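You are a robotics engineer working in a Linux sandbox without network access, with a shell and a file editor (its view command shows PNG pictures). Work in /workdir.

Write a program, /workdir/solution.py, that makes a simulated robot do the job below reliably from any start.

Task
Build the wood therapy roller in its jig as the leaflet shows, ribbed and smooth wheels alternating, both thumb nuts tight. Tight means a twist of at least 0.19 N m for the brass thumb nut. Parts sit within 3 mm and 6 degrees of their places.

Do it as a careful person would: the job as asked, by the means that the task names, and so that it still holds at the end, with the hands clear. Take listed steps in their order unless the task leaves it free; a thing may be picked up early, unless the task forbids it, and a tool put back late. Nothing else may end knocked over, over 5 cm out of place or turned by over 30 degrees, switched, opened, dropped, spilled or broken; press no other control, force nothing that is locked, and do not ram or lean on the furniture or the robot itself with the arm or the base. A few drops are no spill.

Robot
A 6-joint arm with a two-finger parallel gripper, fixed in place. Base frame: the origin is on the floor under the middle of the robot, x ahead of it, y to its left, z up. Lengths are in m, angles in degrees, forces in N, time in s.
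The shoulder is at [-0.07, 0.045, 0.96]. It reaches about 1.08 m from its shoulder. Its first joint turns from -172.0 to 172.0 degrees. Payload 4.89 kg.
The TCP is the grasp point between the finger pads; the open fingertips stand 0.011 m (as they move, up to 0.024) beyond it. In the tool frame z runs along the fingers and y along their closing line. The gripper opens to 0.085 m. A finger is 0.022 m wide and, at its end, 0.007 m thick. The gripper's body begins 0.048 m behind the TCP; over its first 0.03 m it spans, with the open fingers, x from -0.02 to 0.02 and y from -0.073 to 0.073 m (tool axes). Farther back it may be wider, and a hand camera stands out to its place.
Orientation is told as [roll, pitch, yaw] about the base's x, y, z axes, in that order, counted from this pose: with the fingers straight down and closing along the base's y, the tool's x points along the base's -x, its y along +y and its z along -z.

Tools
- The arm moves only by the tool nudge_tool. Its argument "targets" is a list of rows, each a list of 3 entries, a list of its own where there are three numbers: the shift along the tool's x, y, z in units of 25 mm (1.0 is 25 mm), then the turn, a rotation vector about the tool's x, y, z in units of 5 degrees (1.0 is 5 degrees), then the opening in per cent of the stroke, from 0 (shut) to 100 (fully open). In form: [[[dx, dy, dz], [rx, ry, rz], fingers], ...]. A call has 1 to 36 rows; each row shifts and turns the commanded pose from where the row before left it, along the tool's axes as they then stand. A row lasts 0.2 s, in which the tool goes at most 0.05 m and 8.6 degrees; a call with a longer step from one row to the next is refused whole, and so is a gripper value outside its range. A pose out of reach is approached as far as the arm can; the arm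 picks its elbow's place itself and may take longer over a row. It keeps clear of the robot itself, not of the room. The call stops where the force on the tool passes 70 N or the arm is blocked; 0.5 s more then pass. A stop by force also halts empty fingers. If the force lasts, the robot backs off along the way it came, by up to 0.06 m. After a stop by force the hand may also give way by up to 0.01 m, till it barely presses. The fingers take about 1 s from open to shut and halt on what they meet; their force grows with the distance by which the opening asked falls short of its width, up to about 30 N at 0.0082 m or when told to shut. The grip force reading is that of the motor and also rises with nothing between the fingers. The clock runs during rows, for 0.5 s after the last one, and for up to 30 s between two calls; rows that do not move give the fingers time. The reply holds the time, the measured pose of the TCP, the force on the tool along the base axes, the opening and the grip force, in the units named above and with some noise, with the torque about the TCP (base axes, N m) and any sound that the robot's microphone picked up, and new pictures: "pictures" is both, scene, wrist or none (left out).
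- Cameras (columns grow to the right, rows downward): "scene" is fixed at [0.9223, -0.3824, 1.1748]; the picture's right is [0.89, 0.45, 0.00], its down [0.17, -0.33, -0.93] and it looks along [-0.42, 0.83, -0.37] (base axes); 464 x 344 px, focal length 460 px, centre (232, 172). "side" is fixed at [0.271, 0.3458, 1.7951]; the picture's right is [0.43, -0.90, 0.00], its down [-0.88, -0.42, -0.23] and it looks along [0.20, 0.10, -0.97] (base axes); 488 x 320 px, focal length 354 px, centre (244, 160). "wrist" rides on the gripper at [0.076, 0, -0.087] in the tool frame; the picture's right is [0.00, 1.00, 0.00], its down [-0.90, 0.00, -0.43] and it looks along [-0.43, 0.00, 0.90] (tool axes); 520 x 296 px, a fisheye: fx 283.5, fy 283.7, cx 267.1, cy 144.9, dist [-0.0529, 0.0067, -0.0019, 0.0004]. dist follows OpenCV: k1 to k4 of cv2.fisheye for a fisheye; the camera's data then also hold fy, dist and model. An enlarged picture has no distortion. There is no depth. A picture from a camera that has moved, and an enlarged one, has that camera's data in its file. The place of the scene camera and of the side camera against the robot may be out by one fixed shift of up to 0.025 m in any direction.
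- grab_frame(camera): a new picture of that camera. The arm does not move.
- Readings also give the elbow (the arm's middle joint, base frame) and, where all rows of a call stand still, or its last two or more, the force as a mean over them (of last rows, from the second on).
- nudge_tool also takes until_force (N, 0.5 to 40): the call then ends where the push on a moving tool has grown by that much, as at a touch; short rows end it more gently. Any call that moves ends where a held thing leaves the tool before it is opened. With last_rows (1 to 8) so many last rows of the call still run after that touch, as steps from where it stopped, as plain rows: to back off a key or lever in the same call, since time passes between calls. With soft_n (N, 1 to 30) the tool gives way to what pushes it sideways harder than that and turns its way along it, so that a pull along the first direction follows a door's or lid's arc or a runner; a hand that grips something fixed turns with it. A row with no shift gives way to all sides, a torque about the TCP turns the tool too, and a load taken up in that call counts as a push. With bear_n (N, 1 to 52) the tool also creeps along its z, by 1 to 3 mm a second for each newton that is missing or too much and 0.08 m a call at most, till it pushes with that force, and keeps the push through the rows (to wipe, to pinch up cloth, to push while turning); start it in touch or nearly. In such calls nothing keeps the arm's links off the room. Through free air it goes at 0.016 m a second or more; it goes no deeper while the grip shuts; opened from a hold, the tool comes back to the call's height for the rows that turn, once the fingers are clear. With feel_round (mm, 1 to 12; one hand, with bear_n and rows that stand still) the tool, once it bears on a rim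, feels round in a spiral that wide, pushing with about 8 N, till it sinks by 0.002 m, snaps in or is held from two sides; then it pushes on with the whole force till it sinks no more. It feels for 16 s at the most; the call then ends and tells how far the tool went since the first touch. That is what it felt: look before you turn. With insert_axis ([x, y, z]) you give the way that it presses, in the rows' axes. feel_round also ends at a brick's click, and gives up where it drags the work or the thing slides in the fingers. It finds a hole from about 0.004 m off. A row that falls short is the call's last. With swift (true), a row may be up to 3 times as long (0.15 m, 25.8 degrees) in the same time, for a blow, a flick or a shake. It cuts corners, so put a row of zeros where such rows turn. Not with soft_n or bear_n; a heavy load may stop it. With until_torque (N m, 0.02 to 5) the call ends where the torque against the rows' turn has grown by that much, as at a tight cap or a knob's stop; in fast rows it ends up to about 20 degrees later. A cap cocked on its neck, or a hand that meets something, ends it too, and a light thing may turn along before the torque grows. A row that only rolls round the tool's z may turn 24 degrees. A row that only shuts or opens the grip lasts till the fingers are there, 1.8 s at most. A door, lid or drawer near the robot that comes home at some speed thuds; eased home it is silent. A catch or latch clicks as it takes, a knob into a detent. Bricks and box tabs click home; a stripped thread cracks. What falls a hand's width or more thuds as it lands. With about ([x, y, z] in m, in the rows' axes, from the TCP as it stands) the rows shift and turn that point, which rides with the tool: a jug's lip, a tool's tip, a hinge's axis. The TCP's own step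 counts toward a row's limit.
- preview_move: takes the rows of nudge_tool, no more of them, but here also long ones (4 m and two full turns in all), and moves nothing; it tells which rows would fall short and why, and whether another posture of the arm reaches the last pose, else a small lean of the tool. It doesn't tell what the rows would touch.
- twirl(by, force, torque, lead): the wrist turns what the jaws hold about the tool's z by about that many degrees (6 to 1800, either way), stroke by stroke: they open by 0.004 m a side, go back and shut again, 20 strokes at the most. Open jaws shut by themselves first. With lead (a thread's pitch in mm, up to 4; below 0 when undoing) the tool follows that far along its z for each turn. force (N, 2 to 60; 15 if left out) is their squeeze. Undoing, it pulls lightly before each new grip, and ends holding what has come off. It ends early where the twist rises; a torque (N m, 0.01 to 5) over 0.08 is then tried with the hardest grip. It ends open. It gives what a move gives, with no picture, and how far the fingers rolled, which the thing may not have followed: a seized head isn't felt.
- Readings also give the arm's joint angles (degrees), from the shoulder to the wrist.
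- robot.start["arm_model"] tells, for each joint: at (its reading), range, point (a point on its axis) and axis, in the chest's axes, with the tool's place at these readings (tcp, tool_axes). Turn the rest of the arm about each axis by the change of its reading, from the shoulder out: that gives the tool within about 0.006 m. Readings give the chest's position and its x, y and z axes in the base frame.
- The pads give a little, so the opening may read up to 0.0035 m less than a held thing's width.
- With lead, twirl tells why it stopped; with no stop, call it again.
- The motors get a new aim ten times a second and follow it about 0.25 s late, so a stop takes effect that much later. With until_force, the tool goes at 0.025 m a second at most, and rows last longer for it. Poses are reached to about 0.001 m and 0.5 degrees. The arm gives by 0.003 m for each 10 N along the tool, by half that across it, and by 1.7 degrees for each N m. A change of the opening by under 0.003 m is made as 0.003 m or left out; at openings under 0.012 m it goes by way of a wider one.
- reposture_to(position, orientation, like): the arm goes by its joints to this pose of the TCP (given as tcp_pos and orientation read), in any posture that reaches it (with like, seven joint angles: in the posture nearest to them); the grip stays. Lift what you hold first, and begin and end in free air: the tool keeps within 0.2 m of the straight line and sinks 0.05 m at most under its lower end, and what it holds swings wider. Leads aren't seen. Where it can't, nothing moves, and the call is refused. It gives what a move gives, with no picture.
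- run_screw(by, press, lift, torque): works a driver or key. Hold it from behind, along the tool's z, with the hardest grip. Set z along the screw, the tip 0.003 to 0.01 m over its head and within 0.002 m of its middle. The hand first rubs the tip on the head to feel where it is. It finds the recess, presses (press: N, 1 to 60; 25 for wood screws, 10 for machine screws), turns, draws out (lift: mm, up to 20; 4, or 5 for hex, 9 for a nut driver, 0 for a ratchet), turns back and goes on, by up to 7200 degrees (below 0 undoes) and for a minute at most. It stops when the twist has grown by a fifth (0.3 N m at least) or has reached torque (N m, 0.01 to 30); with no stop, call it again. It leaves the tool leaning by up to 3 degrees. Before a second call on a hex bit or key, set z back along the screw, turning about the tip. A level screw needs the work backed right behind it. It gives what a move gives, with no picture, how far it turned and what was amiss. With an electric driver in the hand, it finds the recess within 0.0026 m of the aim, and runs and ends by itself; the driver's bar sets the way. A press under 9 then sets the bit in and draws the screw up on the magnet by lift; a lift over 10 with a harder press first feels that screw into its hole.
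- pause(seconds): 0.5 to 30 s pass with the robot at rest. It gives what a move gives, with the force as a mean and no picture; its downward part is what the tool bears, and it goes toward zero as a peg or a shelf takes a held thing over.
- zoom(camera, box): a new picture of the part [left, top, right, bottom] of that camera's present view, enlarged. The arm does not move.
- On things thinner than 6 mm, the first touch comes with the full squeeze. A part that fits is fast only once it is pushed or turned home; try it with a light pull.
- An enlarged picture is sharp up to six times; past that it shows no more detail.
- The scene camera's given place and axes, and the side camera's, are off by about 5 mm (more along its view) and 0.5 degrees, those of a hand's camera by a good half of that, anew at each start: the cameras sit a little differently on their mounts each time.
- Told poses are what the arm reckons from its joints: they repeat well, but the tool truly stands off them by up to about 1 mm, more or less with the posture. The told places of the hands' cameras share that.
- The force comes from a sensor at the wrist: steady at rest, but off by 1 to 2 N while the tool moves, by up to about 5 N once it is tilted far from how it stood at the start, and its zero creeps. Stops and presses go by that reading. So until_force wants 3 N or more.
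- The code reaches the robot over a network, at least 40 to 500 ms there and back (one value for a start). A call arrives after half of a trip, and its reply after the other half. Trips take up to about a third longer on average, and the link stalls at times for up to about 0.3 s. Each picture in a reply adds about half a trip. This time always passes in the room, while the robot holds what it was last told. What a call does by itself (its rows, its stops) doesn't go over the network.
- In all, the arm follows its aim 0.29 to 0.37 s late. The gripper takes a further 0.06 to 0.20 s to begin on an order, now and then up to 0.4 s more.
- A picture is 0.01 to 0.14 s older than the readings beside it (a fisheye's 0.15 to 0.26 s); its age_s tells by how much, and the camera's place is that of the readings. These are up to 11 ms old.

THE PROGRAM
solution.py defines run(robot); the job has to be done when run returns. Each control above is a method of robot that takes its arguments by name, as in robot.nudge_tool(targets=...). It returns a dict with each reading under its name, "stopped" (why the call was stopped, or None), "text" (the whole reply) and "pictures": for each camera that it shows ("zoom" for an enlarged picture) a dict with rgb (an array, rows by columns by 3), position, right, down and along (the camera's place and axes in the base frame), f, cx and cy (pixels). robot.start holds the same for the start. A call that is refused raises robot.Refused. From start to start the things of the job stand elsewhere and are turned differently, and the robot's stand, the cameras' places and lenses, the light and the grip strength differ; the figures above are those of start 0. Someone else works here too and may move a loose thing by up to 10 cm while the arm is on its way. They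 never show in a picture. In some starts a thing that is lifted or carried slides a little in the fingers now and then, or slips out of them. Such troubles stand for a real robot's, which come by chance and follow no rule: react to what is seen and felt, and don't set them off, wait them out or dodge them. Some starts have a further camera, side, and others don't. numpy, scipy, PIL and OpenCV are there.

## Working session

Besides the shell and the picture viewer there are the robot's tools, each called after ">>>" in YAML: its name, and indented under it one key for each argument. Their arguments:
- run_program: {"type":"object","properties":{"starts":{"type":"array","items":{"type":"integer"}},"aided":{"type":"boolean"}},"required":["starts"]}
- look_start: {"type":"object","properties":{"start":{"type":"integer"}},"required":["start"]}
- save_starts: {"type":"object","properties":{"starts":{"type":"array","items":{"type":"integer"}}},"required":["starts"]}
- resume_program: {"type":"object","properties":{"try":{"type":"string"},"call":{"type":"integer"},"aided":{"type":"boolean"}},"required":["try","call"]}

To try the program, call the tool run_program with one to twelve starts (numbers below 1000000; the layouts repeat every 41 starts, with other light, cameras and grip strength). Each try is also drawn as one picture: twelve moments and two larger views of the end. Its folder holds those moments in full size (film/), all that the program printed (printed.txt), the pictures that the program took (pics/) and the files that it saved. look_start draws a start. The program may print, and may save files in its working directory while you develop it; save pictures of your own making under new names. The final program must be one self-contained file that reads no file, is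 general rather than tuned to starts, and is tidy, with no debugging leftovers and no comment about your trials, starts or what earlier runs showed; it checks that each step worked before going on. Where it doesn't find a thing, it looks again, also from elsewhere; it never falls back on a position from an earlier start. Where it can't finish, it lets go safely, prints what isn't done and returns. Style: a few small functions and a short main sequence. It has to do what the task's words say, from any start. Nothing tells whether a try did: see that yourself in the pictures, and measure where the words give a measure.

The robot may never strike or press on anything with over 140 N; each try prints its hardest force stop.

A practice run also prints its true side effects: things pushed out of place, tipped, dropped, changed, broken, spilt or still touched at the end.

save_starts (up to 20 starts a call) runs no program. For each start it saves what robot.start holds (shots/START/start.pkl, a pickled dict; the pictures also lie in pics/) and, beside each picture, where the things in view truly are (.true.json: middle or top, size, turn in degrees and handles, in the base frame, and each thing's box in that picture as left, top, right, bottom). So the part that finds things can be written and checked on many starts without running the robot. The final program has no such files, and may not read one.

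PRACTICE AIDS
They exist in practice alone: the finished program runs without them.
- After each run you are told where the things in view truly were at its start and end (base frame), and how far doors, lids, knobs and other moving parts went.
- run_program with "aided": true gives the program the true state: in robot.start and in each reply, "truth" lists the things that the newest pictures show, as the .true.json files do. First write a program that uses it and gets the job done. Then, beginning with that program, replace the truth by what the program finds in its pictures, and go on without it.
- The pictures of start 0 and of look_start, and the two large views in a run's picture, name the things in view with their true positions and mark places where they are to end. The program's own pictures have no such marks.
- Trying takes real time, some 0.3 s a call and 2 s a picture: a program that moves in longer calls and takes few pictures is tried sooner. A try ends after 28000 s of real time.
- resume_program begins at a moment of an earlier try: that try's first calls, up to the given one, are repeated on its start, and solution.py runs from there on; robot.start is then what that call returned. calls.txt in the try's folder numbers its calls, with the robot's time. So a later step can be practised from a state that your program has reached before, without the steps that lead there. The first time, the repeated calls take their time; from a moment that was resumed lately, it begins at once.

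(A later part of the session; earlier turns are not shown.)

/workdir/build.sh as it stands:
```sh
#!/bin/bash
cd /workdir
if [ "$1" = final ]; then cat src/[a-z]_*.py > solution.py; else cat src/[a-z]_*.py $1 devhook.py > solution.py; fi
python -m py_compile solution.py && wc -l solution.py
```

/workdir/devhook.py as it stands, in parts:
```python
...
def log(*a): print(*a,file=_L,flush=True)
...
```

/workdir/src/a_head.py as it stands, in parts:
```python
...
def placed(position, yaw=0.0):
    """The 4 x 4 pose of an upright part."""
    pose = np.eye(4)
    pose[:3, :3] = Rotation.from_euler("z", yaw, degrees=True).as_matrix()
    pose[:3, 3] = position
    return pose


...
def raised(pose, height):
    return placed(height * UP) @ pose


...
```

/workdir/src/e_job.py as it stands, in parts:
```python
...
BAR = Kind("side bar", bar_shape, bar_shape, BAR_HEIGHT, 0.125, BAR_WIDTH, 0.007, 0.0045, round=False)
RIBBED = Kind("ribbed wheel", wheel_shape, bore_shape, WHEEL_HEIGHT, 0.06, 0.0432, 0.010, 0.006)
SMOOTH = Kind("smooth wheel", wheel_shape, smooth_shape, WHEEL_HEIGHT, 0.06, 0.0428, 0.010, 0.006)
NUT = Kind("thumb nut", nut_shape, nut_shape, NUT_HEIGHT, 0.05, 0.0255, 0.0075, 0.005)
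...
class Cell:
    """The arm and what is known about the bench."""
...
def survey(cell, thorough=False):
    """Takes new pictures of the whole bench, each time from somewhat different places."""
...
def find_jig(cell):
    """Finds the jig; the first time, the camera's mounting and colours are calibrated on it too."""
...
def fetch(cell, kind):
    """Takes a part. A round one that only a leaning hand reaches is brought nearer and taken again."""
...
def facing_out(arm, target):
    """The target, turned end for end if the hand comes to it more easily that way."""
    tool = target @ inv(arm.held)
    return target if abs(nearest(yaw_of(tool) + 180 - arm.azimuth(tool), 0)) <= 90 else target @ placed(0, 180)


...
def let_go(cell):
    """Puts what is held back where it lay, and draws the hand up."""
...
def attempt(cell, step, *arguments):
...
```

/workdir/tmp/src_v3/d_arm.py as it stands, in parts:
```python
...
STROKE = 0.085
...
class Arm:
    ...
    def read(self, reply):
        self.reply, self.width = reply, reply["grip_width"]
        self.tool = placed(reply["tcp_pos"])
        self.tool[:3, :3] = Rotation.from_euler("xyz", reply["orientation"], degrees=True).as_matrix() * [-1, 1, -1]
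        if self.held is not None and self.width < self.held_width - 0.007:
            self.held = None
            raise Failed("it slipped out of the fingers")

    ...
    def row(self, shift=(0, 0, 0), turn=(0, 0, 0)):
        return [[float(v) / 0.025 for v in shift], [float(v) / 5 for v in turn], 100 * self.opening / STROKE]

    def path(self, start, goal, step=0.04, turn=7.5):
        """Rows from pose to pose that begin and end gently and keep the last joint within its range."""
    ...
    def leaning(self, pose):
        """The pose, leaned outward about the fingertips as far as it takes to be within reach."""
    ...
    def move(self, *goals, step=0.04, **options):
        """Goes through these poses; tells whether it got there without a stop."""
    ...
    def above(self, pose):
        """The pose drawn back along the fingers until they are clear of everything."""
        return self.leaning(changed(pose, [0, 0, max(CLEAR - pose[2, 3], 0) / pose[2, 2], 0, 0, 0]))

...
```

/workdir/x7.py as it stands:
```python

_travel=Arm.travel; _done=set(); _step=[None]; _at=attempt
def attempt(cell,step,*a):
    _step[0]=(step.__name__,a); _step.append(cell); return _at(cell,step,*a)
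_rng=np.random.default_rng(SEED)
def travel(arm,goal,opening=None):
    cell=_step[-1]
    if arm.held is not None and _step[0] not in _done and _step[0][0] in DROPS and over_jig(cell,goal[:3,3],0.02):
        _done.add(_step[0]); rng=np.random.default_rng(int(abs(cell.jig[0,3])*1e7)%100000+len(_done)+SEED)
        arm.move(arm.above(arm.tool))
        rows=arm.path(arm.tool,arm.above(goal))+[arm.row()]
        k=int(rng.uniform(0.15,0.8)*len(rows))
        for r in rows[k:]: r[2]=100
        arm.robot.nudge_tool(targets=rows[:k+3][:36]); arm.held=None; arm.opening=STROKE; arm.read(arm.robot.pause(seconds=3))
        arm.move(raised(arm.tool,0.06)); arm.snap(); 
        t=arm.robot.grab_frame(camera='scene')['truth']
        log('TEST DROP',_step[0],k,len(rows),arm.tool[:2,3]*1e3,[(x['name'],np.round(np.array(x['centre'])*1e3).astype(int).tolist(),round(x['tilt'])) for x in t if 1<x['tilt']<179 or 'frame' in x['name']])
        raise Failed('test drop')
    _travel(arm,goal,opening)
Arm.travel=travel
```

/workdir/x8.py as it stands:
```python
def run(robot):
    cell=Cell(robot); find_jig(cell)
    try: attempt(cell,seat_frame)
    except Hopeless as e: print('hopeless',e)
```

>>> run_program:
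  starts: [2,3,4,5,6,7,8,13,14,16]
  aided: true

```text
start 2: the program ran to its end; ended at 81 s after 42 calls; force stops 0; side effects: none; picture: runs/021_start2/film.png
truly, at the start (base frame, m): roller jig middle [0.636, 0.417, 0.751], turned -53.0 degrees; roller frame middle [0.803, 0.234, 0.805], turned 43.0 degrees; side bar middle [0.847, 0.186, 0.751], turned 43.0 degrees; ribbed pale wheel middle [0.394, 0.584, 0.754], turned -43.0 degrees; smooth dark wheel middle [0.278, 0.584, 0.754], turned 166.0 degrees; ribbed pale wheel middle [0.442, 0.742, 0.754], turned -43.0 degrees; smooth dark wheel middle [0.525, 0.609, 0.754], turned 36.0 degrees; ribbed pale wheel middle [0.398, 0.479, 0.754], turned -43.0 degrees; smooth dark wheel middle [0.502, 0.701, 0.754], turned -99.0 degrees; ribbed pale wheel middle [0.34, 0.513, 0.754], turned 136.0 degrees; smooth dark wheel middle [0.391, 0.688, 0.754], turned -43.0 degrees; ribbed pale wheel middle [0.573, 0.764, 0.75], turned -29.0 degrees; smooth dark wheel middle [0.34, 0.634, 0.754], turned -43.0 degrees; ribbed pale wheel middle [0.633, 0.615, 0.75], turned -147.0 degrees; smooth dark wheel middle [0.448, 0.533, 0.754], turned -43.0 degrees; brass thumb nut middle [0.855, 0.118, 0.751], turned -47.0 degrees
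truly, at the end (base frame, m): roller jig middle [0.636, 0.417, 0.751], turned -53.0 degrees; roller frame middle [0.637, 0.418, 0.816], turned 127.0 degrees; side bar middle [0.847, 0.186, 0.751], turned 43.0 degrees; ribbed pale wheel middle [0.394, 0.584, 0.754], turned -43.0 degrees; smooth dark wheel middle [0.278, 0.584, 0.754], turned 166.0 degrees; ribbed pale wheel middle [0.442, 0.742, 0.754], turned -43.0 degrees; smooth dark wheel middle [0.525, 0.609, 0.754], turned 36.0 degrees; ribbed pale wheel middle [0.398, 0.479, 0.754], turned -43.0 degrees; smooth dark wheel middle [0.502, 0.701, 0.754], turned -99.0 degrees; ribbed pale wheel middle [0.34, 0.513, 0.754], turned 136.0 degrees; smooth dark wheel middle [0.391, 0.688, 0.754], turned -43.0 degrees; ribbed pale wheel middle [0.573, 0.764, 0.75], turned -29.0 degrees; smooth dark wheel middle [0.34, 0.634, 0.754], turned -43.0 degrees; ribbed pale wheel middle [0.633, 0.615, 0.75], turned -147.0 degrees; smooth dark wheel middle [0.448, 0.533, 0.754], turned -43.0 degrees; brass thumb nut middle [0.855, 0.118, 0.751], turned -47.0 degrees

start 3: the program ran to its end; ended at 68 s after 42 calls; force stops 0; side effects: none; picture: runs/021_start3/film.png
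truly, at the start (base frame, m): roller jig middle [0.685, 0.466, 0.751], turned 70.0 degrees; roller frame middle [0.878, 0.279, 0.805], turned 53.0 degrees; side bar middle [0.929, 0.24, 0.751], turned 53.0 degrees; ribbed pale wheel middle [0.543, 0.662, 0.754], turned -9.0 degrees; smooth dark wheel middle [0.407, 0.624, 0.754], turned -45.0 degrees; ribbed pale wheel middle [0.57, 0.767, 0.754], turned -51.0 degrees; smooth dark wheel middle [0.7, 0.779, 0.75], turned -112.0 degrees; ribbed pale wheel middle [0.511, 0.52, 0.754], turned -45.0 degrees; smooth dark wheel middle [0.668, 0.677, 0.754], turned -45.0 degrees; ribbed pale wheel middle [0.459, 0.572, 0.754], turned -45.0 degrees; smooth dark wheel middle [0.511, 0.729, 0.754], turned -45.0 degrees; ribbed pale wheel middle [0.616, 0.624, 0.754], turned -45.0 degrees; smooth dark wheel middle [0.459, 0.677, 0.754], turned -45.0 degrees; ribbed pale wheel middle [0.616, 0.729, 0.754], turned -45.0 degrees; smooth dark wheel middle [0.564, 0.572, 0.754], turned -45.0 degrees; brass thumb nut middle [0.949, 0.174, 0.751], turned -37.0 degrees
truly, at the end (base frame, m): roller jig middle [0.685, 0.466, 0.751], turned 70.0 degrees; roller frame middle [0.686, 0.466, 0.816], turned 70.0 degrees; side bar middle [0.929, 0.24, 0.751], turned 53.0 degrees; ribbed pale wheel middle [0.543, 0.662, 0.754], turned -9.0 degrees; smooth dark wheel middle [0.407, 0.624, 0.754], turned -45.0 degrees; ribbed pale wheel middle [0.57, 0.767, 0.754], turned -51.0 degrees; smooth dark wheel middle [0.7, 0.779, 0.75], turned -112.0 degrees; ribbed pale wheel middle [0.511, 0.52, 0.754], turned -45.0 degrees; smooth dark wheel middle [0.668, 0.677, 0.754], turned -45.0 degrees; ribbed pale wheel middle [0.459, 0.572, 0.754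], turned -45.0 degrees; smooth dark wheel middle [0.511, 0.729, 0.754], turned -45.0 degrees; ribbed pale wheel middle [0.616, 0.624, 0.754], turned -45.0 degrees; smooth dark wheel middle [0.459, 0.677, 0.754], turned -45.0 degrees; ribbed pale wheel middle [0.616, 0.729, 0.754], turned -45.0 degrees; smooth dark wheel middle [0.564, 0.572, 0.754], turned -45.0 degrees; brass thumb nut middle [0.949, 0.174, 0.751], turned -37.0 degrees

start 4: the program ran to its end; ended at 107 s after 50 calls; force stops 0; side effects: none; picture: runs/021_start4/film.png
truly, at the start (base frame, m): roller jig middle [0.59, 0.382, 0.751], turned 22.0 degrees; roller frame middle [0.782, 0.225, 0.805], turned 38.0 degrees; side bar middle [0.822, 0.174, 0.751], turned 38.0 degrees; ribbed pale wheel middle [0.37, 0.554, 0.754], turned -45.0 degrees; smooth dark wheel middle [0.265, 0.554, 0.754], turned -45.0 degrees; ribbed pale wheel middle [0.422, 0.711, 0.754], turned -45.0 degrees; smooth dark wheel middle [0.422, 0.606, 0.754], turned -45.0 degrees; ribbed pale wheel middle [0.37, 0.449, 0.754], turned -45.0 degrees; smooth dark wheel middle [0.473, 0.644, 0.754], turned -96.0 degrees; ribbed pale wheel middle [0.317, 0.501, 0.754], turned -45.0 degrees; smooth dark wheel middle [0.37, 0.658, 0.754], turned -45.0 degrees; ribbed pale wheel middle [0.474, 0.554, 0.754], turned -45.0 degrees; smooth dark wheel middle [0.327, 0.598, 0.754], turned 143.0 degrees; ribbed pale wheel middle [0.55, 0.724, 0.75], turned 144.0 degrees; smooth dark wheel middle [0.422, 0.501, 0.754], turned -45.0 degrees; brass thumb nut middle [0.825, 0.105, 0.751], turned -52.0 degrees
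truly, at the end (base frame, m): roller jig middle [0.59, 0.382, 0.751], turned 22.0 degrees; roller frame middle [0.59, 0.382, 0.816], turned -158.0 degrees; side bar middle [0.822, 0.174, 0.751], turned 38.0 degrees; ribbed pale wheel middle [0.37, 0.554, 0.754], turned -45.0 degrees; smooth dark wheel middle [0.265, 0.554, 0.754], turned -45.0 degrees; ribbed pale wheel middle [0.422, 0.711, 0.754], turned -45.0 degrees; smooth dark wheel middle [0.422, 0.606, 0.754], turned -45.0 degrees; ribbed pale wheel middle [0.37, 0.449, 0.754], turned -45.0 degrees; smooth dark wheel middle [0.473, 0.644, 0.754], turned -96.0 degrees; ribbed pale wheel middle [0.317, 0.501, 0.754], turned -45.0 degrees; smooth dark wheel middle [0.37, 0.658, 0.754], turned -45.0 degrees; ribbed pale wheel middle [0.474, 0.554, 0.754], turned -45.0 degrees; smooth dark wheel middle [0.327, 0.598, 0.754], turned 143.0 degrees; ribbed pale wheel middle [0.55, 0.724, 0.75], turned 144.0 degrees; smooth dark wheel middle [0.422, 0.501, 0.754], turned -45.0 degrees; brass thumb nut middle [0.825, 0.105, 0.751], turned -52.0 degrees

start 5: the program ran to its end; ended at 94 s after 43 calls; force stops 0; side effects: none; picture: runs/021_start5/film.png
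truly, at the start (base frame, m): roller jig middle [0.603, 0.465, 0.751], turned -170.0 degrees; roller frame middle [0.809, 0.327, 0.805], turned 44.0 degrees; side bar middle [0.854, 0.28, 0.751], turned 44.0 degrees; ribbed pale wheel middle [0.405, 0.66, 0.754], turned -45.0 degrees; smooth dark wheel middle [0.301, 0.66, 0.754], turned -45.0 degrees; ribbed pale wheel middle [0.457, 0.817, 0.754], turned -45.0 degrees; smooth dark wheel middle [0.457, 0.712, 0.754], turned -45.0 degrees; ribbed pale wheel middle [0.386, 0.552, 0.754], turned -117.0 degrees; smooth dark wheel middle [0.572, 0.722, 0.754], turned -105.0 degrees; ribbed pale wheel middle [0.353, 0.607, 0.754], turned -45.0 degrees; smooth dark wheel middle [0.405, 0.764, 0.754], turned -45.0 degrees; ribbed pale wheel middle [0.51, 0.66, 0.754], turned -45.0 degrees; smooth dark wheel middle [0.353, 0.712, 0.754], turned -45.0 degrees; ribbed pale wheel middle [0.51, 0.764, 0.754], turned -45.0 degrees; smooth dark wheel middle [0.457, 0.607, 0.754], turned -45.0 degrees; brass thumb nut middle [0.864, 0.212, 0.751], turned -46.0 degrees
truly, at the end (base frame, m): roller jig middle [0.603, 0.465, 0.751], turned -170.0 degrees; roller frame middle [0.603, 0.465, 0.816], turned -170.0 degrees; side bar middle [0.854, 0.28, 0.751], turned 44.0 degrees; ribbed pale wheel middle [0.405, 0.66, 0.754], turned -45.0 degrees; smooth dark wheel middle [0.301, 0.66, 0.754], turned -45.0 degrees; ribbed pale wheel middle [0.457, 0.817, 0.754], turned -45.0 degrees; smooth dark wheel middle [0.457, 0.712, 0.754], turned -45.0 degrees; ribbed pale wheel middle [0.386, 0.552, 0.754], turned -117.0 degrees; smooth dark wheel middle [0.572, 0.722, 0.754], turned -105.0 degrees; ribbed pale wheel middle [0.353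, 0.607, 0.754], turned -45.0 degrees; smooth dark wheel middle [0.405, 0.764, 0.754], turned -45.0 degrees; ribbed pale wheel middle [0.51, 0.66, 0.754], turned -45.0 degrees; smooth dark wheel middle [0.353, 0.712, 0.754], turned -45.0 degrees; ribbed pale wheel middle [0.51, 0.764, 0.754], turned -45.0 degrees; smooth dark wheel middle [0.457, 0.607, 0.754], turned -45.0 degrees; brass thumb nut middle [0.864, 0.212, 0.751], turned -46.0 degrees

start 6: the program ran to its end; ended at 86 s after 48 calls; force stops 0; side effects: none; picture: runs/021_start6/film.png
truly, at the start (base frame, m): roller jig middle [0.552, 0.489, 0.751], turned -43.0 degrees; roller frame middle [0.741, 0.316, 0.805], turned 30.0 degrees; side bar middle [0.774, 0.26, 0.751], turned 30.0 degrees; ribbed pale wheel middle [0.344, 0.649, 0.754], turned 86.0 degrees; smooth dark wheel middle [0.233, 0.651, 0.754], turned -43.0 degrees; ribbed pale wheel middle [0.385, 0.812, 0.754], turned -43.0 degrees; smooth dark wheel middle [0.416, 0.729, 0.754], turned 136.0 degrees; ribbed pale wheel middle [0.349, 0.538, 0.754], turned 36.0 degrees; smooth dark wheel middle [0.493, 0.711, 0.754], turned -43.0 degrees; ribbed pale wheel middle [0.287, 0.6, 0.754], turned -43.0 degrees; smooth dark wheel middle [0.33, 0.782, 0.754], turned -24.0 degrees; ribbed pale wheel middle [0.442, 0.657, 0.754], turned -43.0 degrees; smooth dark wheel middle [0.283, 0.705, 0.754], turned -43.0 degrees; ribbed pale wheel middle [0.519, 0.81, 0.75], turned -54.0 degrees; smooth dark wheel middle [0.391, 0.603, 0.754], turned -43.0 degrees; brass thumb nut middle [0.767, 0.191, 0.751], turned -60.0 degrees
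truly, at the end (base frame, m): roller jig middle [0.552, 0.489, 0.751], turned -43.0 degrees; roller frame middle [0.551, 0.489, 0.816], turned 137.0 degrees; side bar middle [0.774, 0.26, 0.751], turned 30.0 degrees; ribbed pale wheel middle [0.344, 0.649, 0.754], turned 86.0 degrees; smooth dark wheel middle [0.233, 0.651, 0.754], turned -43.0 degrees; ribbed pale wheel middle [0.385, 0.812, 0.754], turned -43.0 degrees; smooth dark wheel middle [0.416, 0.729, 0.754], turned 136.0 degrees; ribbed pale wheel middle [0.349, 0.538, 0.754], turned 36.0 degrees; smooth dark wheel middle [0.493, 0.711, 0.754], turned -43.0 degrees; ribbed pale wheel middle [0.287, 0.6, 0.754], turned -43.0 degrees; smooth dark wheel middle [0.33, 0.782, 0.754], turned -24.0 degrees; ribbed pale wheel middle [0.442, 0.657, 0.754], turned -43.0 degrees; smooth dark wheel middle [0.283, 0.705, 0.754], turned -43.0 degrees; ribbed pale wheel middle [0.519, 0.81, 0.75], turned -54.0 degrees; smooth dark wheel middle [0.391, 0.603, 0.754], turned -43.0 degrees; brass thumb nut middle [0.767, 0.191, 0.751], turned -60.0 degrees

start 7: the program ran to its end; ended at 70 s after 36 calls; force stops 0; side effects: none; picture: runs/021_start7/film.png
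truly, at the start (base frame, m): roller jig middle [0.703, 0.354, 0.751], turned -124.0 degrees; roller frame middle [0.851, 0.216, 0.805], turned 50.0 degrees; side bar middle [0.901, 0.174, 0.751], turned 50.0 degrees; ribbed pale wheel middle [0.454, 0.561, 0.754], turned 134.0 degrees; smooth dark wheel middle [0.336, 0.554, 0.754], turned -45.0 degrees; ribbed pale wheel middle [0.493, 0.711, 0.754], turned -45.0 degrees; smooth dark wheel middle [0.543, 0.656, 0.754], turned 87.0 degrees; ribbed pale wheel middle [0.441, 0.449, 0.754], turned -45.0 degrees; smooth dark wheel middle [0.665, 0.574, 0.75], turned 21.0 degrees; ribbed pale wheel middle [0.388, 0.501, 0.754], turned -45.0 degrees; smooth dark wheel middle [0.441, 0.658, 0.754], turned -45.0 degrees; ribbed pale wheel middle [0.568, 0.582, 0.754], turned -54.0 degrees; smooth dark wheel middle [0.388, 0.606, 0.754], turned -45.0 degrees; ribbed pale wheel middle [0.594, 0.715, 0.75], turned -66.0 degrees; smooth dark wheel middle [0.493, 0.501, 0.754], turned -45.0 degrees; brass thumb nut middle [0.918, 0.108, 0.751], turned -40.0 degrees
truly, at the end (base frame, m): roller jig middle [0.703, 0.354, 0.751], turned -124.0 degrees; roller frame middle [0.703, 0.354, 0.816], turned 56.0 degrees; side bar middle [0.901, 0.174, 0.751], turned 50.0 degrees; ribbed pale wheel middle [0.454, 0.561, 0.754], turned 134.0 degrees; smooth dark wheel middle [0.336, 0.554, 0.754], turned -45.0 degrees; ribbed pale wheel middle [0.493, 0.711, 0.754], turned -45.0 degrees; smooth dark wheel middle [0.543, 0.656, 0.754], turned 87.0 degrees; ribbed pale wheel middle [0.441, 0.449, 0.754], turned -45.0 degrees; smooth dark wheel middle [0.665, 0.574, 0.75], turned 21.0 degrees; ribbed pale wheel middle [0.388,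 0.501, 0.754], turned -45.0 degrees; smooth dark wheel middle [0.441, 0.658, 0.754], turned -45.0 degrees; ribbed pale wheel middle [0.568, 0.582, 0.754], turned -54.0 degrees; smooth dark wheel middle [0.388, 0.606, 0.754], turned -45.0 degrees; ribbed pale wheel middle [0.594, 0.715, 0.75], turned -66.0 degrees; smooth dark wheel middle [0.493, 0.501, 0.754], turned -45.0 degrees; brass thumb nut middle [0.918, 0.108, 0.751], turned -40.0 degrees

start 8: the program ran to its end; ended at 75 s after 37 calls; force stops 0; side effects: none; picture: runs/021_start8/film.png
truly, at the start (base frame, m): roller jig middle [0.534, 0.451, 0.751], turned -140.0 degrees; roller frame middle [0.772, 0.294, 0.805], turned 25.0 degrees; side bar middle [0.799, 0.235, 0.751], turned 25.0 degrees; ribbed pale wheel middle [0.37, 0.625, 0.754], turned -45.0 degrees; smooth dark wheel middle [0.255, 0.629, 0.754], turned 39.0 degrees; ribbed pale wheel middle [0.422, 0.782, 0.754], turned -45.0 degrees; smooth dark wheel middle [0.46, 0.716, 0.754], turned 162.0 degrees; ribbed pale wheel middle [0.37, 0.52, 0.754], turned -45.0 degrees; smooth dark wheel middle [0.527, 0.677, 0.754], turned -45.0 degrees; ribbed pale wheel middle [0.317, 0.572, 0.754], turned -45.0 degrees; smooth dark wheel middle [0.37, 0.729, 0.754], turned -45.0 degrees; ribbed pale wheel middle [0.551, 0.603, 0.75], turned 135.0 degrees; smooth dark wheel middle [0.317, 0.677, 0.754], turned -45.0 degrees; ribbed pale wheel middle [0.543, 0.791, 0.75], turned -140.0 degrees; smooth dark wheel middle [0.422, 0.572, 0.754], turned -45.0 degrees; brass thumb nut middle [0.787, 0.167, 0.751], turned -65.0 degrees
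truly, at the end (base frame, m): roller jig middle [0.534, 0.451, 0.751], turned -140.0 degrees; roller frame middle [0.534, 0.451, 0.816], turned -140.0 degrees; side bar middle [0.799, 0.235, 0.751], turned 25.0 degrees; ribbed pale wheel middle [0.37, 0.625, 0.754], turned -45.0 degrees; smooth dark wheel middle [0.255, 0.629, 0.754], turned 39.0 degrees; ribbed pale wheel middle [0.422, 0.782, 0.754], turned -45.0 degrees; smooth dark wheel middle [0.46, 0.716, 0.754], turned 162.0 degrees; ribbed pale wheel middle [0.37, 0.52, 0.754], turned -45.0 degrees; smooth dark wheel middle [0.527, 0.677, 0.754], turned -45.0 degrees; ribbed pale wheel middle [0.317, 0.572, 0.754], turned -45.0 degrees; smooth dark wheel middle [0.37, 0.729, 0.754], turned -45.0 degrees; ribbed pale wheel middle [0.551, 0.603, 0.75], turned 135.0 degrees; smooth dark wheel middle [0.317, 0.677, 0.754], turned -45.0 degrees; ribbed pale wheel middle [0.543, 0.791, 0.75], turned -140.0 degrees; smooth dark wheel middle [0.422, 0.572, 0.754], turned -45.0 degrees; brass thumb nut middle [0.787, 0.167, 0.751], turned -65.0 degrees

start 13: the program ran to its end; ended at 94 s after 49 calls; force stops 0; side effects: none; picture: runs/021_start13/film.png
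truly, at the start (base frame, m): roller jig middle [0.734, 0.468, 0.751], turned -159.0 degrees; roller frame middle [0.872, 0.33, 0.805], turned 32.0 degrees; side bar middle [0.907, 0.275, 0.751], turned 32.0 degrees; ribbed pale wheel middle [0.476, 0.66, 0.754], turned -45.0 degrees; smooth dark wheel middle [0.371, 0.66, 0.754], turned -45.0 degrees; ribbed pale wheel middle [0.537, 0.827, 0.754], turned 126.0 degrees; smooth dark wheel middle [0.528, 0.712, 0.754], turned -45.0 degrees; ribbed pale wheel middle [0.476, 0.555, 0.754], turned -45.0 degrees; smooth dark wheel middle [0.632, 0.725, 0.754], turned 12.0 degrees; ribbed pale wheel middle [0.424, 0.607, 0.754], turned -45.0 degrees; smooth dark wheel middle [0.476, 0.764, 0.754], turned -45.0 degrees; ribbed pale wheel middle [0.581, 0.66, 0.754], turned -45.0 degrees; smooth dark wheel middle [0.424, 0.712, 0.754], turned -45.0 degrees; ribbed pale wheel middle [0.581, 0.764, 0.754], turned -45.0 degrees; smooth dark wheel middle [0.528, 0.607, 0.754], turned -45.0 degrees; brass thumb nut middle [0.903, 0.206, 0.751], turned -58.0 degrees
truly, at the end (base frame, m): roller jig middle [0.734, 0.468, 0.751], turned -159.0 degrees; roller frame middle [0.733, 0.468, 0.816], turned -159.0 degrees; side bar middle [0.907, 0.275, 0.751], turned 32.0 degrees; ribbed pale wheel middle [0.476, 0.66, 0.754], turned -45.0 degrees; smooth dark wheel middle [0.371, 0.66, 0.754], turned -45.0 degrees; ribbed pale wheel middle [0.537, 0.827, 0.754], turned 126.0 degrees; smooth dark wheel middle [0.528, 0.712, 0.754], turned -45.0 degrees; ribbed pale wheel middle [0.476, 0.555, 0.754], turned -45.0 degrees; smooth dark wheel middle [0.632, 0.725, 0.754], turned 12.0 degrees; ribbed pale wheel middle [0.424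, 0.607, 0.754], turned -45.0 degrees; smooth dark wheel middle [0.476, 0.764, 0.754], turned -45.0 degrees; ribbed pale wheel middle [0.581, 0.66, 0.754], turned -45.0 degrees; smooth dark wheel middle [0.424, 0.712, 0.754], turned -45.0 degrees; ribbed pale wheel middle [0.581, 0.764, 0.754], turned -45.0 degrees; smooth dark wheel middle [0.528, 0.607, 0.754], turned -45.0 degrees; brass thumb nut middle [0.903, 0.206, 0.751], turned -58.0 degrees

start 14: the program ran to its end; ended at 71 s after 36 calls; force stops 0; side effects: none; picture: runs/021_start14/film.png
truly, at the start (base frame, m): roller jig middle [0.604, 0.45, 0.751], turned 130.0 degrees; roller frame middle [0.751, 0.252, 0.805], turned 48.0 degrees; side bar middle [0.8, 0.208, 0.751], turned 48.0 degrees; ribbed pale wheel middle [0.37, 0.624, 0.754], turned -45.0 degrees; smooth dark wheel middle [0.265, 0.624, 0.754], turned -45.0 degrees; ribbed pale wheel middle [0.438, 0.779, 0.754], turned 35.0 degrees; smooth dark wheel middle [0.422, 0.677, 0.754], turned -45.0 degrees; ribbed pale wheel middle [0.37, 0.52, 0.754], turned -45.0 degrees; smooth dark wheel middle [0.564, 0.774, 0.75], turned 109.0 degrees; ribbed pale wheel middle [0.317, 0.572, 0.754], turned -45.0 degrees; smooth dark wheel middle [0.369, 0.751, 0.754], turned -143.0 degrees; ribbed pale wheel middle [0.521, 0.694, 0.754], turned 38.0 degrees; smooth dark wheel middle [0.33, 0.697, 0.754], turned 127.0 degrees; ribbed pale wheel middle [0.474, 0.729, 0.754], turned -45.0 degrees; smooth dark wheel middle [0.422, 0.572, 0.754], turned -45.0 degrees; brass thumb nut middle [0.815, 0.141, 0.751], turned -42.0 degrees
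truly, at the end (base frame, m): roller jig middle [0.604, 0.45, 0.751], turned 130.0 degrees; roller frame middle [0.605, 0.45, 0.816], turned 130.0 degrees; side bar middle [0.8, 0.208, 0.751], turned 48.0 degrees; ribbed pale wheel middle [0.37, 0.624, 0.754], turned -45.0 degrees; smooth dark wheel middle [0.265, 0.624, 0.754], turned -45.0 degrees; ribbed pale wheel middle [0.438, 0.779, 0.754], turned 35.0 degrees; smooth dark wheel middle [0.422, 0.677, 0.754], turned -45.0 degrees; ribbed pale wheel middle [0.37, 0.52, 0.754], turned -45.0 degrees; smooth dark wheel middle [0.564, 0.774, 0.75], turned 109.0 degrees; ribbed pale wheel middle [0.317, 0.572, 0.754], turned -45.0 degrees; smooth dark wheel middle [0.369, 0.751, 0.754], turned -143.0 degrees; ribbed pale wheel middle [0.521, 0.694, 0.754], turned 38.0 degrees; smooth dark wheel middle [0.33, 0.697, 0.754], turned 127.0 degrees; ribbed pale wheel middle [0.474, 0.729, 0.754], turned -45.0 degrees; smooth dark wheel middle [0.422, 0.572, 0.754], turned -45.0 degrees; brass thumb nut middle [0.815, 0.141, 0.751], turned -42.0 degrees

start 16: the program ran to its end; ended at 66 s after 38 calls; force stops 0; side effects: none; picture: runs/021_start16/film.png
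truly, at the start (base frame, m): roller jig middle [0.683, 0.393, 0.751], turned -140.0 degrees; roller frame middle [0.857, 0.278, 0.805], turned 20.0 degrees; side bar middle [0.879, 0.217, 0.751], turned 20.0 degrees; ribbed pale wheel middle [0.476, 0.589, 0.754], turned -45.0 degrees; smooth dark wheel middle [0.371, 0.589, 0.754], turned -45.0 degrees; ribbed pale wheel middle [0.536, 0.758, 0.754], turned 164.0 degrees; smooth dark wheel middle [0.528, 0.641, 0.754], turned -45.0 degrees; ribbed pale wheel middle [0.476, 0.484, 0.754], turned -45.0 degrees; smooth dark wheel middle [0.643, 0.557, 0.75], turned 88.0 degrees; ribbed pale wheel middle [0.424, 0.537, 0.754], turned -45.0 degrees; smooth dark wheel middle [0.472, 0.704, 0.754], turned 86.0 degrees; ribbed pale wheel middle [0.581, 0.589, 0.754], turned -45.0 degrees; smooth dark wheel middle [0.424, 0.641, 0.754], turned -45.0 degrees; ribbed pale wheel middle [0.653, 0.762, 0.75], turned 164.0 degrees; smooth dark wheel middle [0.538, 0.521, 0.754], turned 55.0 degrees; brass thumb nut middle [0.86, 0.151, 0.751], turned -70.0 degrees
truly, at the end (base frame, m): roller jig middle [0.683, 0.393, 0.751], turned -140.0 degrees; roller frame middle [0.683, 0.393, 0.816], turned 40.0 degrees; side bar middle [0.879, 0.217, 0.751], turned 20.0 degrees; ribbed pale wheel middle [0.476, 0.589, 0.754], turned -45.0 degrees; smooth dark wheel middle [0.371, 0.589, 0.754], turned -45.0 degrees; ribbed pale wheel middle [0.536, 0.758, 0.754], turned 164.0 degrees; smooth dark wheel middle [0.528, 0.641, 0.754], turned -45.0 degrees; ribbed pale wheel middle [0.476, 0.484, 0.754], turned -45.0 degrees; smooth dark wheel middle [0.643, 0.557, 0.75], turned 88.0 degrees; ribbed pale wheel middle [0.424, 0.537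, 0.754], turned -45.0 degrees; smooth dark wheel middle [0.472, 0.704, 0.754], turned 86.0 degrees; ribbed pale wheel middle [0.581, 0.589, 0.754], turned -45.0 degrees; smooth dark wheel middle [0.424, 0.641, 0.754], turned -45.0 degrees; ribbed pale wheel middle [0.653, 0.762, 0.75], turned 164.0 degrees; smooth dark wheel middle [0.538, 0.521, 0.754], turned 55.0 degrees; brass thumb nut middle [0.86, 0.151, 0.751], turned -70.0 degrees
```

```bash
cd /workdir && sed -i 's/_step\[0\]=(step.__name__,a)/_step[0]=([k for k,v in globals().items() if v is step][0],a)/' x7.py && (sed "s/SEED/0/g; s/DROPS/('seat_frame',)/" x7.py; cat x8.py) > tmp/x7a.py; ./build.sh tmp/x7a.py
```

```text
1112 solution.py
```

>>> run_program:
  starts: [4,5,6,8]
  aided: true

```text
start 4: the program ran to its end; ended at 318 s after 116 calls; force stops 0; side effects: none; picture: runs/022_start4/film.png
truly, at the start (base frame, m): roller jig middle [0.59, 0.382, 0.751], turned 22.0 degrees; roller frame middle [0.782, 0.225, 0.805], turned 38.0 degrees; side bar middle [0.822, 0.174, 0.751], turned 38.0 degrees; ribbed pale wheel middle [0.37, 0.554, 0.754], turned -45.0 degrees; smooth dark wheel middle [0.265, 0.554, 0.754], turned -45.0 degrees; ribbed pale wheel middle [0.422, 0.711, 0.754], turned -45.0 degrees; smooth dark wheel middle [0.422, 0.606, 0.754], turned -45.0 degrees; ribbed pale wheel middle [0.37, 0.449, 0.754], turned -45.0 degrees; smooth dark wheel middle [0.473, 0.644, 0.754], turned -96.0 degrees; ribbed pale wheel middle [0.317, 0.501, 0.754], turned -45.0 degrees; smooth dark wheel middle [0.37, 0.658, 0.754], turned -45.0 degrees; ribbed pale wheel middle [0.474, 0.554, 0.754], turned -45.0 degrees; smooth dark wheel middle [0.327, 0.598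, 0.754], turned 143.0 degrees; ribbed pale wheel middle [0.55, 0.724, 0.75], turned 144.0 degrees; smooth dark wheel middle [0.422, 0.501, 0.754], turned -45.0 degrees; brass thumb nut middle [0.825, 0.105, 0.751], turned -52.0 degrees
truly, at the end (base frame, m): roller jig middle [0.59, 0.382, 0.751], turned 22.0 degrees; roller frame middle [0.603, 0.253, 0.775], turned 150.0 degrees; side bar middle [0.822, 0.174, 0.751], turned 38.0 degrees; ribbed pale wheel middle [0.37, 0.554, 0.754], turned -45.0 degrees; smooth dark wheel middle [0.265, 0.554, 0.754], turned -45.0 degrees; ribbed pale wheel middle [0.422, 0.711, 0.754], turned -45.0 degrees; smooth dark wheel middle [0.422, 0.606, 0.754], turned -45.0 degrees; ribbed pale wheel middle [0.37, 0.449, 0.754], turned -45.0 degrees; smooth dark wheel middle [0.473, 0.644, 0.754], turned -96.0 degrees; ribbed pale wheel middle [0.317, 0.501, 0.754], turned -45.0 degrees; smooth dark wheel middle [0.37, 0.658, 0.754], turned -45.0 degrees; ribbed pale wheel middle [0.474, 0.554, 0.754], turned -45.0 degrees; smooth dark wheel middle [0.327, 0.598, 0.754], turned 143.0 degrees; ribbed pale wheel middle [0.55, 0.724, 0.75], turned 144.0 degrees; smooth dark wheel middle [0.422, 0.501, 0.754], turned -45.0 degrees; brass thumb nut middle [0.825, 0.105, 0.751], turned -52.0 degrees
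hopeless no frame is to be seen

start 5: the program ran to its end; ended at 306 s after 124 calls; force stops 0; side effects: none; picture: runs/022_start5/film.png
truly, at the start (base frame, m): roller jig middle [0.603, 0.465, 0.751], turned -170.0 degrees; roller frame middle [0.809, 0.327, 0.805], turned 44.0 degrees; side bar middle [0.854, 0.28, 0.751], turned 44.0 degrees; ribbed pale wheel middle [0.405, 0.66, 0.754], turned -45.0 degrees; smooth dark wheel middle [0.301, 0.66, 0.754], turned -45.0 degrees; ribbed pale wheel middle [0.457, 0.817, 0.754], turned -45.0 degrees; smooth dark wheel middle [0.457, 0.712, 0.754], turned -45.0 degrees; ribbed pale wheel middle [0.386, 0.552, 0.754], turned -117.0 degrees; smooth dark wheel middle [0.572, 0.722, 0.754], turned -105.0 degrees; ribbed pale wheel middle [0.353, 0.607, 0.754], turned -45.0 degrees; smooth dark wheel middle [0.405, 0.764, 0.754], turned -45.0 degrees; ribbed pale wheel middle [0.51, 0.66, 0.754], turned -45.0 degrees; smooth dark wheel middle [0.353, 0.712, 0.754], turned -45.0 degrees; ribbed pale wheel middle [0.51, 0.764, 0.754], turned -45.0 degrees; smooth dark wheel middle [0.457, 0.607, 0.754], turned -45.0 degrees; brass thumb nut middle [0.864, 0.212, 0.751], turned -46.0 degrees
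truly, at the end (base frame, m): roller jig middle [0.603, 0.465, 0.751], turned -170.0 degrees; roller frame middle [0.616, 0.352, 0.767], turned 143.0 degrees; side bar middle [0.854, 0.28, 0.751], turned 44.0 degrees; ribbed pale wheel middle [0.405, 0.66, 0.754], turned -45.0 degrees; smooth dark wheel middle [0.301, 0.66, 0.754], turned -45.0 degrees; ribbed pale wheel middle [0.457, 0.817, 0.754], turned -45.0 degrees; smooth dark wheel middle [0.457, 0.712, 0.754], turned -45.0 degrees; ribbed pale wheel middle [0.386, 0.552, 0.754], turned -117.0 degrees; smooth dark wheel middle [0.572, 0.722, 0.754], turned -105.0 degrees; ribbed pale wheel middle [0.353, 0.607, 0.754], turned -45.0 degrees; smooth dark wheel middle [0.405, 0.764, 0.754], turned -45.0 degrees; ribbed pale wheel middle [0.51, 0.66, 0.754], turned -45.0 degrees; smooth dark wheel middle [0.353, 0.712, 0.754], turned -45.0 degrees; ribbed pale wheel middle [0.51, 0.764, 0.754], turned -45.0 degrees; smooth dark wheel middle [0.457, 0.607, 0.754], turned -45.0 degrees; brass thumb nut middle [0.864, 0.212, 0.751], turned -46.0 degrees
hopeless no frame is to be seen

start 6: the program ran to its end; ended at 179 s after 85 calls; force stops 0; side effects: none; picture: runs/022_start6/film.png
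truly, at the start (base frame, m): roller jig middle [0.552, 0.489, 0.751], turned -43.0 degrees; roller frame middle [0.741, 0.316, 0.805], turned 30.0 degrees; side bar middle [0.774, 0.26, 0.751], turned 30.0 degrees; ribbed pale wheel middle [0.344, 0.649, 0.754], turned 86.0 degrees; smooth dark wheel middle [0.233, 0.651, 0.754], turned -43.0 degrees; ribbed pale wheel middle [0.385, 0.812, 0.754], turned -43.0 degrees; smooth dark wheel middle [0.416, 0.729, 0.754], turned 136.0 degrees; ribbed pale wheel middle [0.349, 0.538, 0.754], turned 36.0 degrees; smooth dark wheel middle [0.493, 0.711, 0.754], turned -43.0 degrees; ribbed pale wheel middle [0.287, 0.6, 0.754], turned -43.0 degrees; smooth dark wheel middle [0.33, 0.782, 0.754], turned -24.0 degrees; ribbed pale wheel middle [0.442, 0.657, 0.754], turned -43.0 degrees; smooth dark wheel middle [0.283, 0.705, 0.754], turned -43.0 degrees; ribbed pale wheel middle [0.519, 0.81, 0.75], turned -54.0 degrees; smooth dark wheel middle [0.391, 0.603, 0.754], turned -43.0 degrees; brass thumb nut middle [0.767, 0.191, 0.751], turned -60.0 degrees
truly, at the end (base frame, m): roller jig middle [0.552, 0.489, 0.751], turned -43.0 degrees; roller frame middle [0.552, 0.49, 0.816], turned 137.0 degrees; side bar middle [0.774, 0.26, 0.751], turned 30.0 degrees; ribbed pale wheel middle [0.344, 0.649, 0.754], turned 86.0 degrees; smooth dark wheel middle [0.233, 0.651, 0.754], turned -43.0 degrees; ribbed pale wheel middle [0.385, 0.812, 0.754], turned -43.0 degrees; smooth dark wheel middle [0.416, 0.729, 0.754], turned 136.0 degrees; ribbed pale wheel middle [0.349, 0.538, 0.754], turned 36.0 degrees; smooth dark wheel middle [0.493, 0.711, 0.754], turned -43.0 degrees; ribbed pale wheel middle [0.287, 0.6, 0.754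], turned -43.0 degrees; smooth dark wheel middle [0.33, 0.782, 0.754], turned -24.0 degrees; ribbed pale wheel middle [0.442, 0.657, 0.754], turned -43.0 degrees; smooth dark wheel middle [0.283, 0.705, 0.754], turned -43.0 degrees; ribbed pale wheel middle [0.519, 0.81, 0.75], turned -54.0 degrees; smooth dark wheel middle [0.391, 0.603, 0.754], turned -43.0 degrees; brass thumb nut middle [0.767, 0.191, 0.751], turned -60.0 degrees

start 8: the program ran to its end; ended at 174 s after 82 calls; force stops 0; side effects: none; picture: runs/022_start8/film.png
truly, at the start (base frame, m): roller jig middle [0.534, 0.451, 0.751], turned -140.0 degrees; roller frame middle [0.772, 0.294, 0.805], turned 25.0 degrees; side bar middle [0.799, 0.235, 0.751], turned 25.0 degrees; ribbed pale wheel middle [0.37, 0.625, 0.754], turned -45.0 degrees; smooth dark wheel middle [0.255, 0.629, 0.754], turned 39.0 degrees; ribbed pale wheel middle [0.422, 0.782, 0.754], turned -45.0 degrees; smooth dark wheel middle [0.46, 0.716, 0.754], turned 162.0 degrees; ribbed pale wheel middle [0.37, 0.52, 0.754], turned -45.0 degrees; smooth dark wheel middle [0.527, 0.677, 0.754], turned -45.0 degrees; ribbed pale wheel middle [0.317, 0.572, 0.754], turned -45.0 degrees; smooth dark wheel middle [0.37, 0.729, 0.754], turned -45.0 degrees; ribbed pale wheel middle [0.551, 0.603, 0.75], turned 135.0 degrees; smooth dark wheel middle [0.317, 0.677, 0.754], turned -45.0 degrees; ribbed pale wheel middle [0.543, 0.791, 0.75], turned -140.0 degrees; smooth dark wheel middle [0.422, 0.572, 0.754], turned -45.0 degrees; brass thumb nut middle [0.787, 0.167, 0.751], turned -65.0 degrees
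truly, at the end (base frame, m): roller jig middle [0.534, 0.451, 0.751], turned -140.0 degrees; roller frame middle [0.534, 0.451, 0.816], turned -140.0 degrees; side bar middle [0.799, 0.235, 0.751], turned 25.0 degrees; ribbed pale wheel middle [0.37, 0.625, 0.754], turned -45.0 degrees; smooth dark wheel middle [0.255, 0.629, 0.754], turned 39.0 degrees; ribbed pale wheel middle [0.422, 0.782, 0.754], turned -45.0 degrees; smooth dark wheel middle [0.46, 0.716, 0.754], turned 162.0 degrees; ribbed pale wheel middle [0.37, 0.52, 0.754], turned -45.0 degrees; smooth dark wheel middle [0.527, 0.677, 0.754], turned -45.0 degrees; ribbed pale wheel middle [0.317, 0.572, 0.754], turned -45.0 degrees; smooth dark wheel middle [0.37, 0.729, 0.754], turned -45.0 degrees; ribbed pale wheel middle [0.551, 0.603, 0.75], turned 135.0 degrees; smooth dark wheel middle [0.317, 0.677, 0.754], turned -45.0 degrees; ribbed pale wheel middle [0.543, 0.791, 0.75], turned -140.0 degrees; smooth dark wheel middle [0.422, 0.572, 0.754], turned -45.0 degrees; brass thumb nut middle [0.787, 0.167, 0.751], turned -65.0 degrees
```

```bash
cd /workdir && for d in runs/022_*; do echo == $d; grep "TEST\|FAILED in seat\|candid\|fit grasp\|measure_frame" $d/log.txt | cut -c1-190; done
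```

```text
== runs/022_start4
   candidates [(783, 226)]
  fit grasp frame_shape [16, 19] [781.8 226.1 744.5 y38.1 t0.2] q0.76 step [-0. -0. -0.] true roller frame d=[-0.2  1.1] dz=0.5 yaw38 tilt0
TEST DROP ('seat_frame', ()) 15 24 [629.5 350.4] [('roller frame', [603, 253, 775], 85)]
!! FAILED in seat_frame : test drop
   candidates []
   candidates []
   candidates [(533, 122), (262, 448), (827, 172), (905, 472)]
   candidates [(503, 156), (823, 174), (823, 174), (823, 174)]
   candidates [(587, 71), (278, 432), (822, 175), (823, 174), (678, 579), (823, 450)]
!! FAILED in seat_frame : no frame is to be seen
== runs/022_start5
   candidates [(809, 327)]
  fit grasp frame_shape [16, 19] [807.9 327.1 744.5 y43.9 t0.2] q0.72 step [-0.1  0.2  0. ] true roller frame d=[-1.1  0.1] dz=0.5 yaw44 tilt0
TEST DROP ('seat_frame', ()) 13 22 [649.2 433. ] [('roller frame', [616, 352, 767], 95)]
!! FAILED in seat_frame : test drop
   candidates []
   candidates []
   candidates [(281, 568), (232, 590), (800, 557), (885, 662)]
   candidates [(854, 279), (854, 280), (854, 280), (854, 280)]
   candidates [(239, 614), (268, 583), (854, 279), (854, 279), (207, 637), (446, 340)]
!! FAILED in seat_frame : no frame is to be seen
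== runs/022_start6
   candidates [(742, 316)]
  fit grasp frame_shape [16, 19] [741.1 316.2 744.4 y30.2 t0.1] q0.72 step [-0.  -0.  -0.3] true roller frame d=[0.1 0.2] dz=0.4 yaw30 tilt0
TEST DROP ('seat_frame', ()) 4 17 [658.6 391.4] [('roller frame', [691, 372, 810], 8)]
!! FAILED in seat_frame : test drop
   candidates []
   candidates []
   candidates [(695, 365), (695, 365), (444, 284), (429, 296)]
  fit grasp frame_shape [60, 63] [694.8 364.5 750.3 y68.9 t7.8] q0.71 step [-0.   0.2 -0.2] true roller frame d=[ 3.8 -7.5] dz=10.3 yaw69 tilt8
  fit measure_frame uprights_shape [83, 85] [551.4 489.6 755.4 y137.0 t0.1] q0.73 step [ 0.8 -0.   0.4] true roller frame d=[-0.6 -0.4] dz=0.4 yaw137 tilt0
  fit measure_frame uprights_shape [83, 85] [551.4 489.7 755.3 y-43.0 t0.1] q0.57 step [-0.9  0.1  0.3] true roller frame d=[-0.6 -0.3] dz=0.3 yaw137 tilt0
== runs/022_start8
   candidates [(772, 294)]
  fit grasp frame_shape [16, 19] [771.4 293.6 744.0 y25.2 t0.2] q0.65 step [-0.   0.2 -0. ] true roller frame d=[-0.6 -0.4] dz=0.0 yaw25 tilt0
TEST DROP ('seat_frame', ()) 15 29 [616.3 395.5] [('roller frame', [639, 372, 818], 4)]
!! FAILED in seat_frame : test drop
   candidates []
   candidates []
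   candidates [(637, 376), (637, 376), (638, 376)]
  fit grasp frame_shape [60, 63] [637.1 375.5 757.9 y129.2 t3.8] q0.72 step [-0. -0. -0.] true roller frame d=[-1.9  3.5] dz=6.9 yaw129 tilt4
  fit measure_frame uprights_shape [80, 82] [534.0 450.0 755.7 y39.8 t0.5] q0.52 step [-0.5 -1.   0.7] true roller frame d=[ 0. -1.] dz=0.7 yaw-140 tilt0
  fit measure_frame uprights_shape [80, 82] [534.0 450.6 755.7 y-140.3 t0.2] q0.61 step [0.2 0.5 0.7] true roller frame d=[-0.  -0.4] dz=0.7 yaw-140 tilt0
```

```bash
cd /workdir && cat > x9.py <<'E'

def run(robot):
    cell=Cell(robot); arm=cell.arm; find_jig(cell); attempt(cell,seat_frame)
    rng=np.random.default_rng(int(abs(cell.jig[0,3])*1e7)%100000); seen={}
    for kind in [RIBBED,SMOOTH]*4+[NUT,NUT,BAR]:
        try:
            fetch(cell,kind); cell.stock[kind].pop(0)
            goal=facing_out(arm,cell.frame@placed([0.026*(kind is not BAR),0,0.13]))@inv(arm.held)
            top=arm.above(arm.tool)
            rows=arm.path(arm.tool,top)+arm.path(top,arm.leaning(goal))+[arm.row()]
        except (Failed,Hopeless) as e: log('TEST skip',e); let_go(cell); continue
        k=int(rng.uniform(0.0,0.75)*len(rows))
        for r in rows[k:]: r[2]=100
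        robot.nudge_tool(targets=rows[:k+3][:36]); arm.held=None; arm.opening=STROKE; arm.read(robot.pause(seconds=4))
        here=arm.tool[:3,3].copy()
        arm.move(raised(arm.tool,1.08-here[2]))
        t=robot.grab_frame(camera='wrist')['truth']
        log('TEST',kind.name,k,len(rows),(here*1e3).round(),[(x['name'][:6],np.round(np.array(x['centre'])*1e3).astype(int).tolist(),round(x['tilt'])) for x in t if 1<x['tilt']<179 or x['centre'][2]>0.757 and 'frame' not in x['name']])
    survey(cell)
E
./build.sh x9.py
```

```text
1107 solution.py
```

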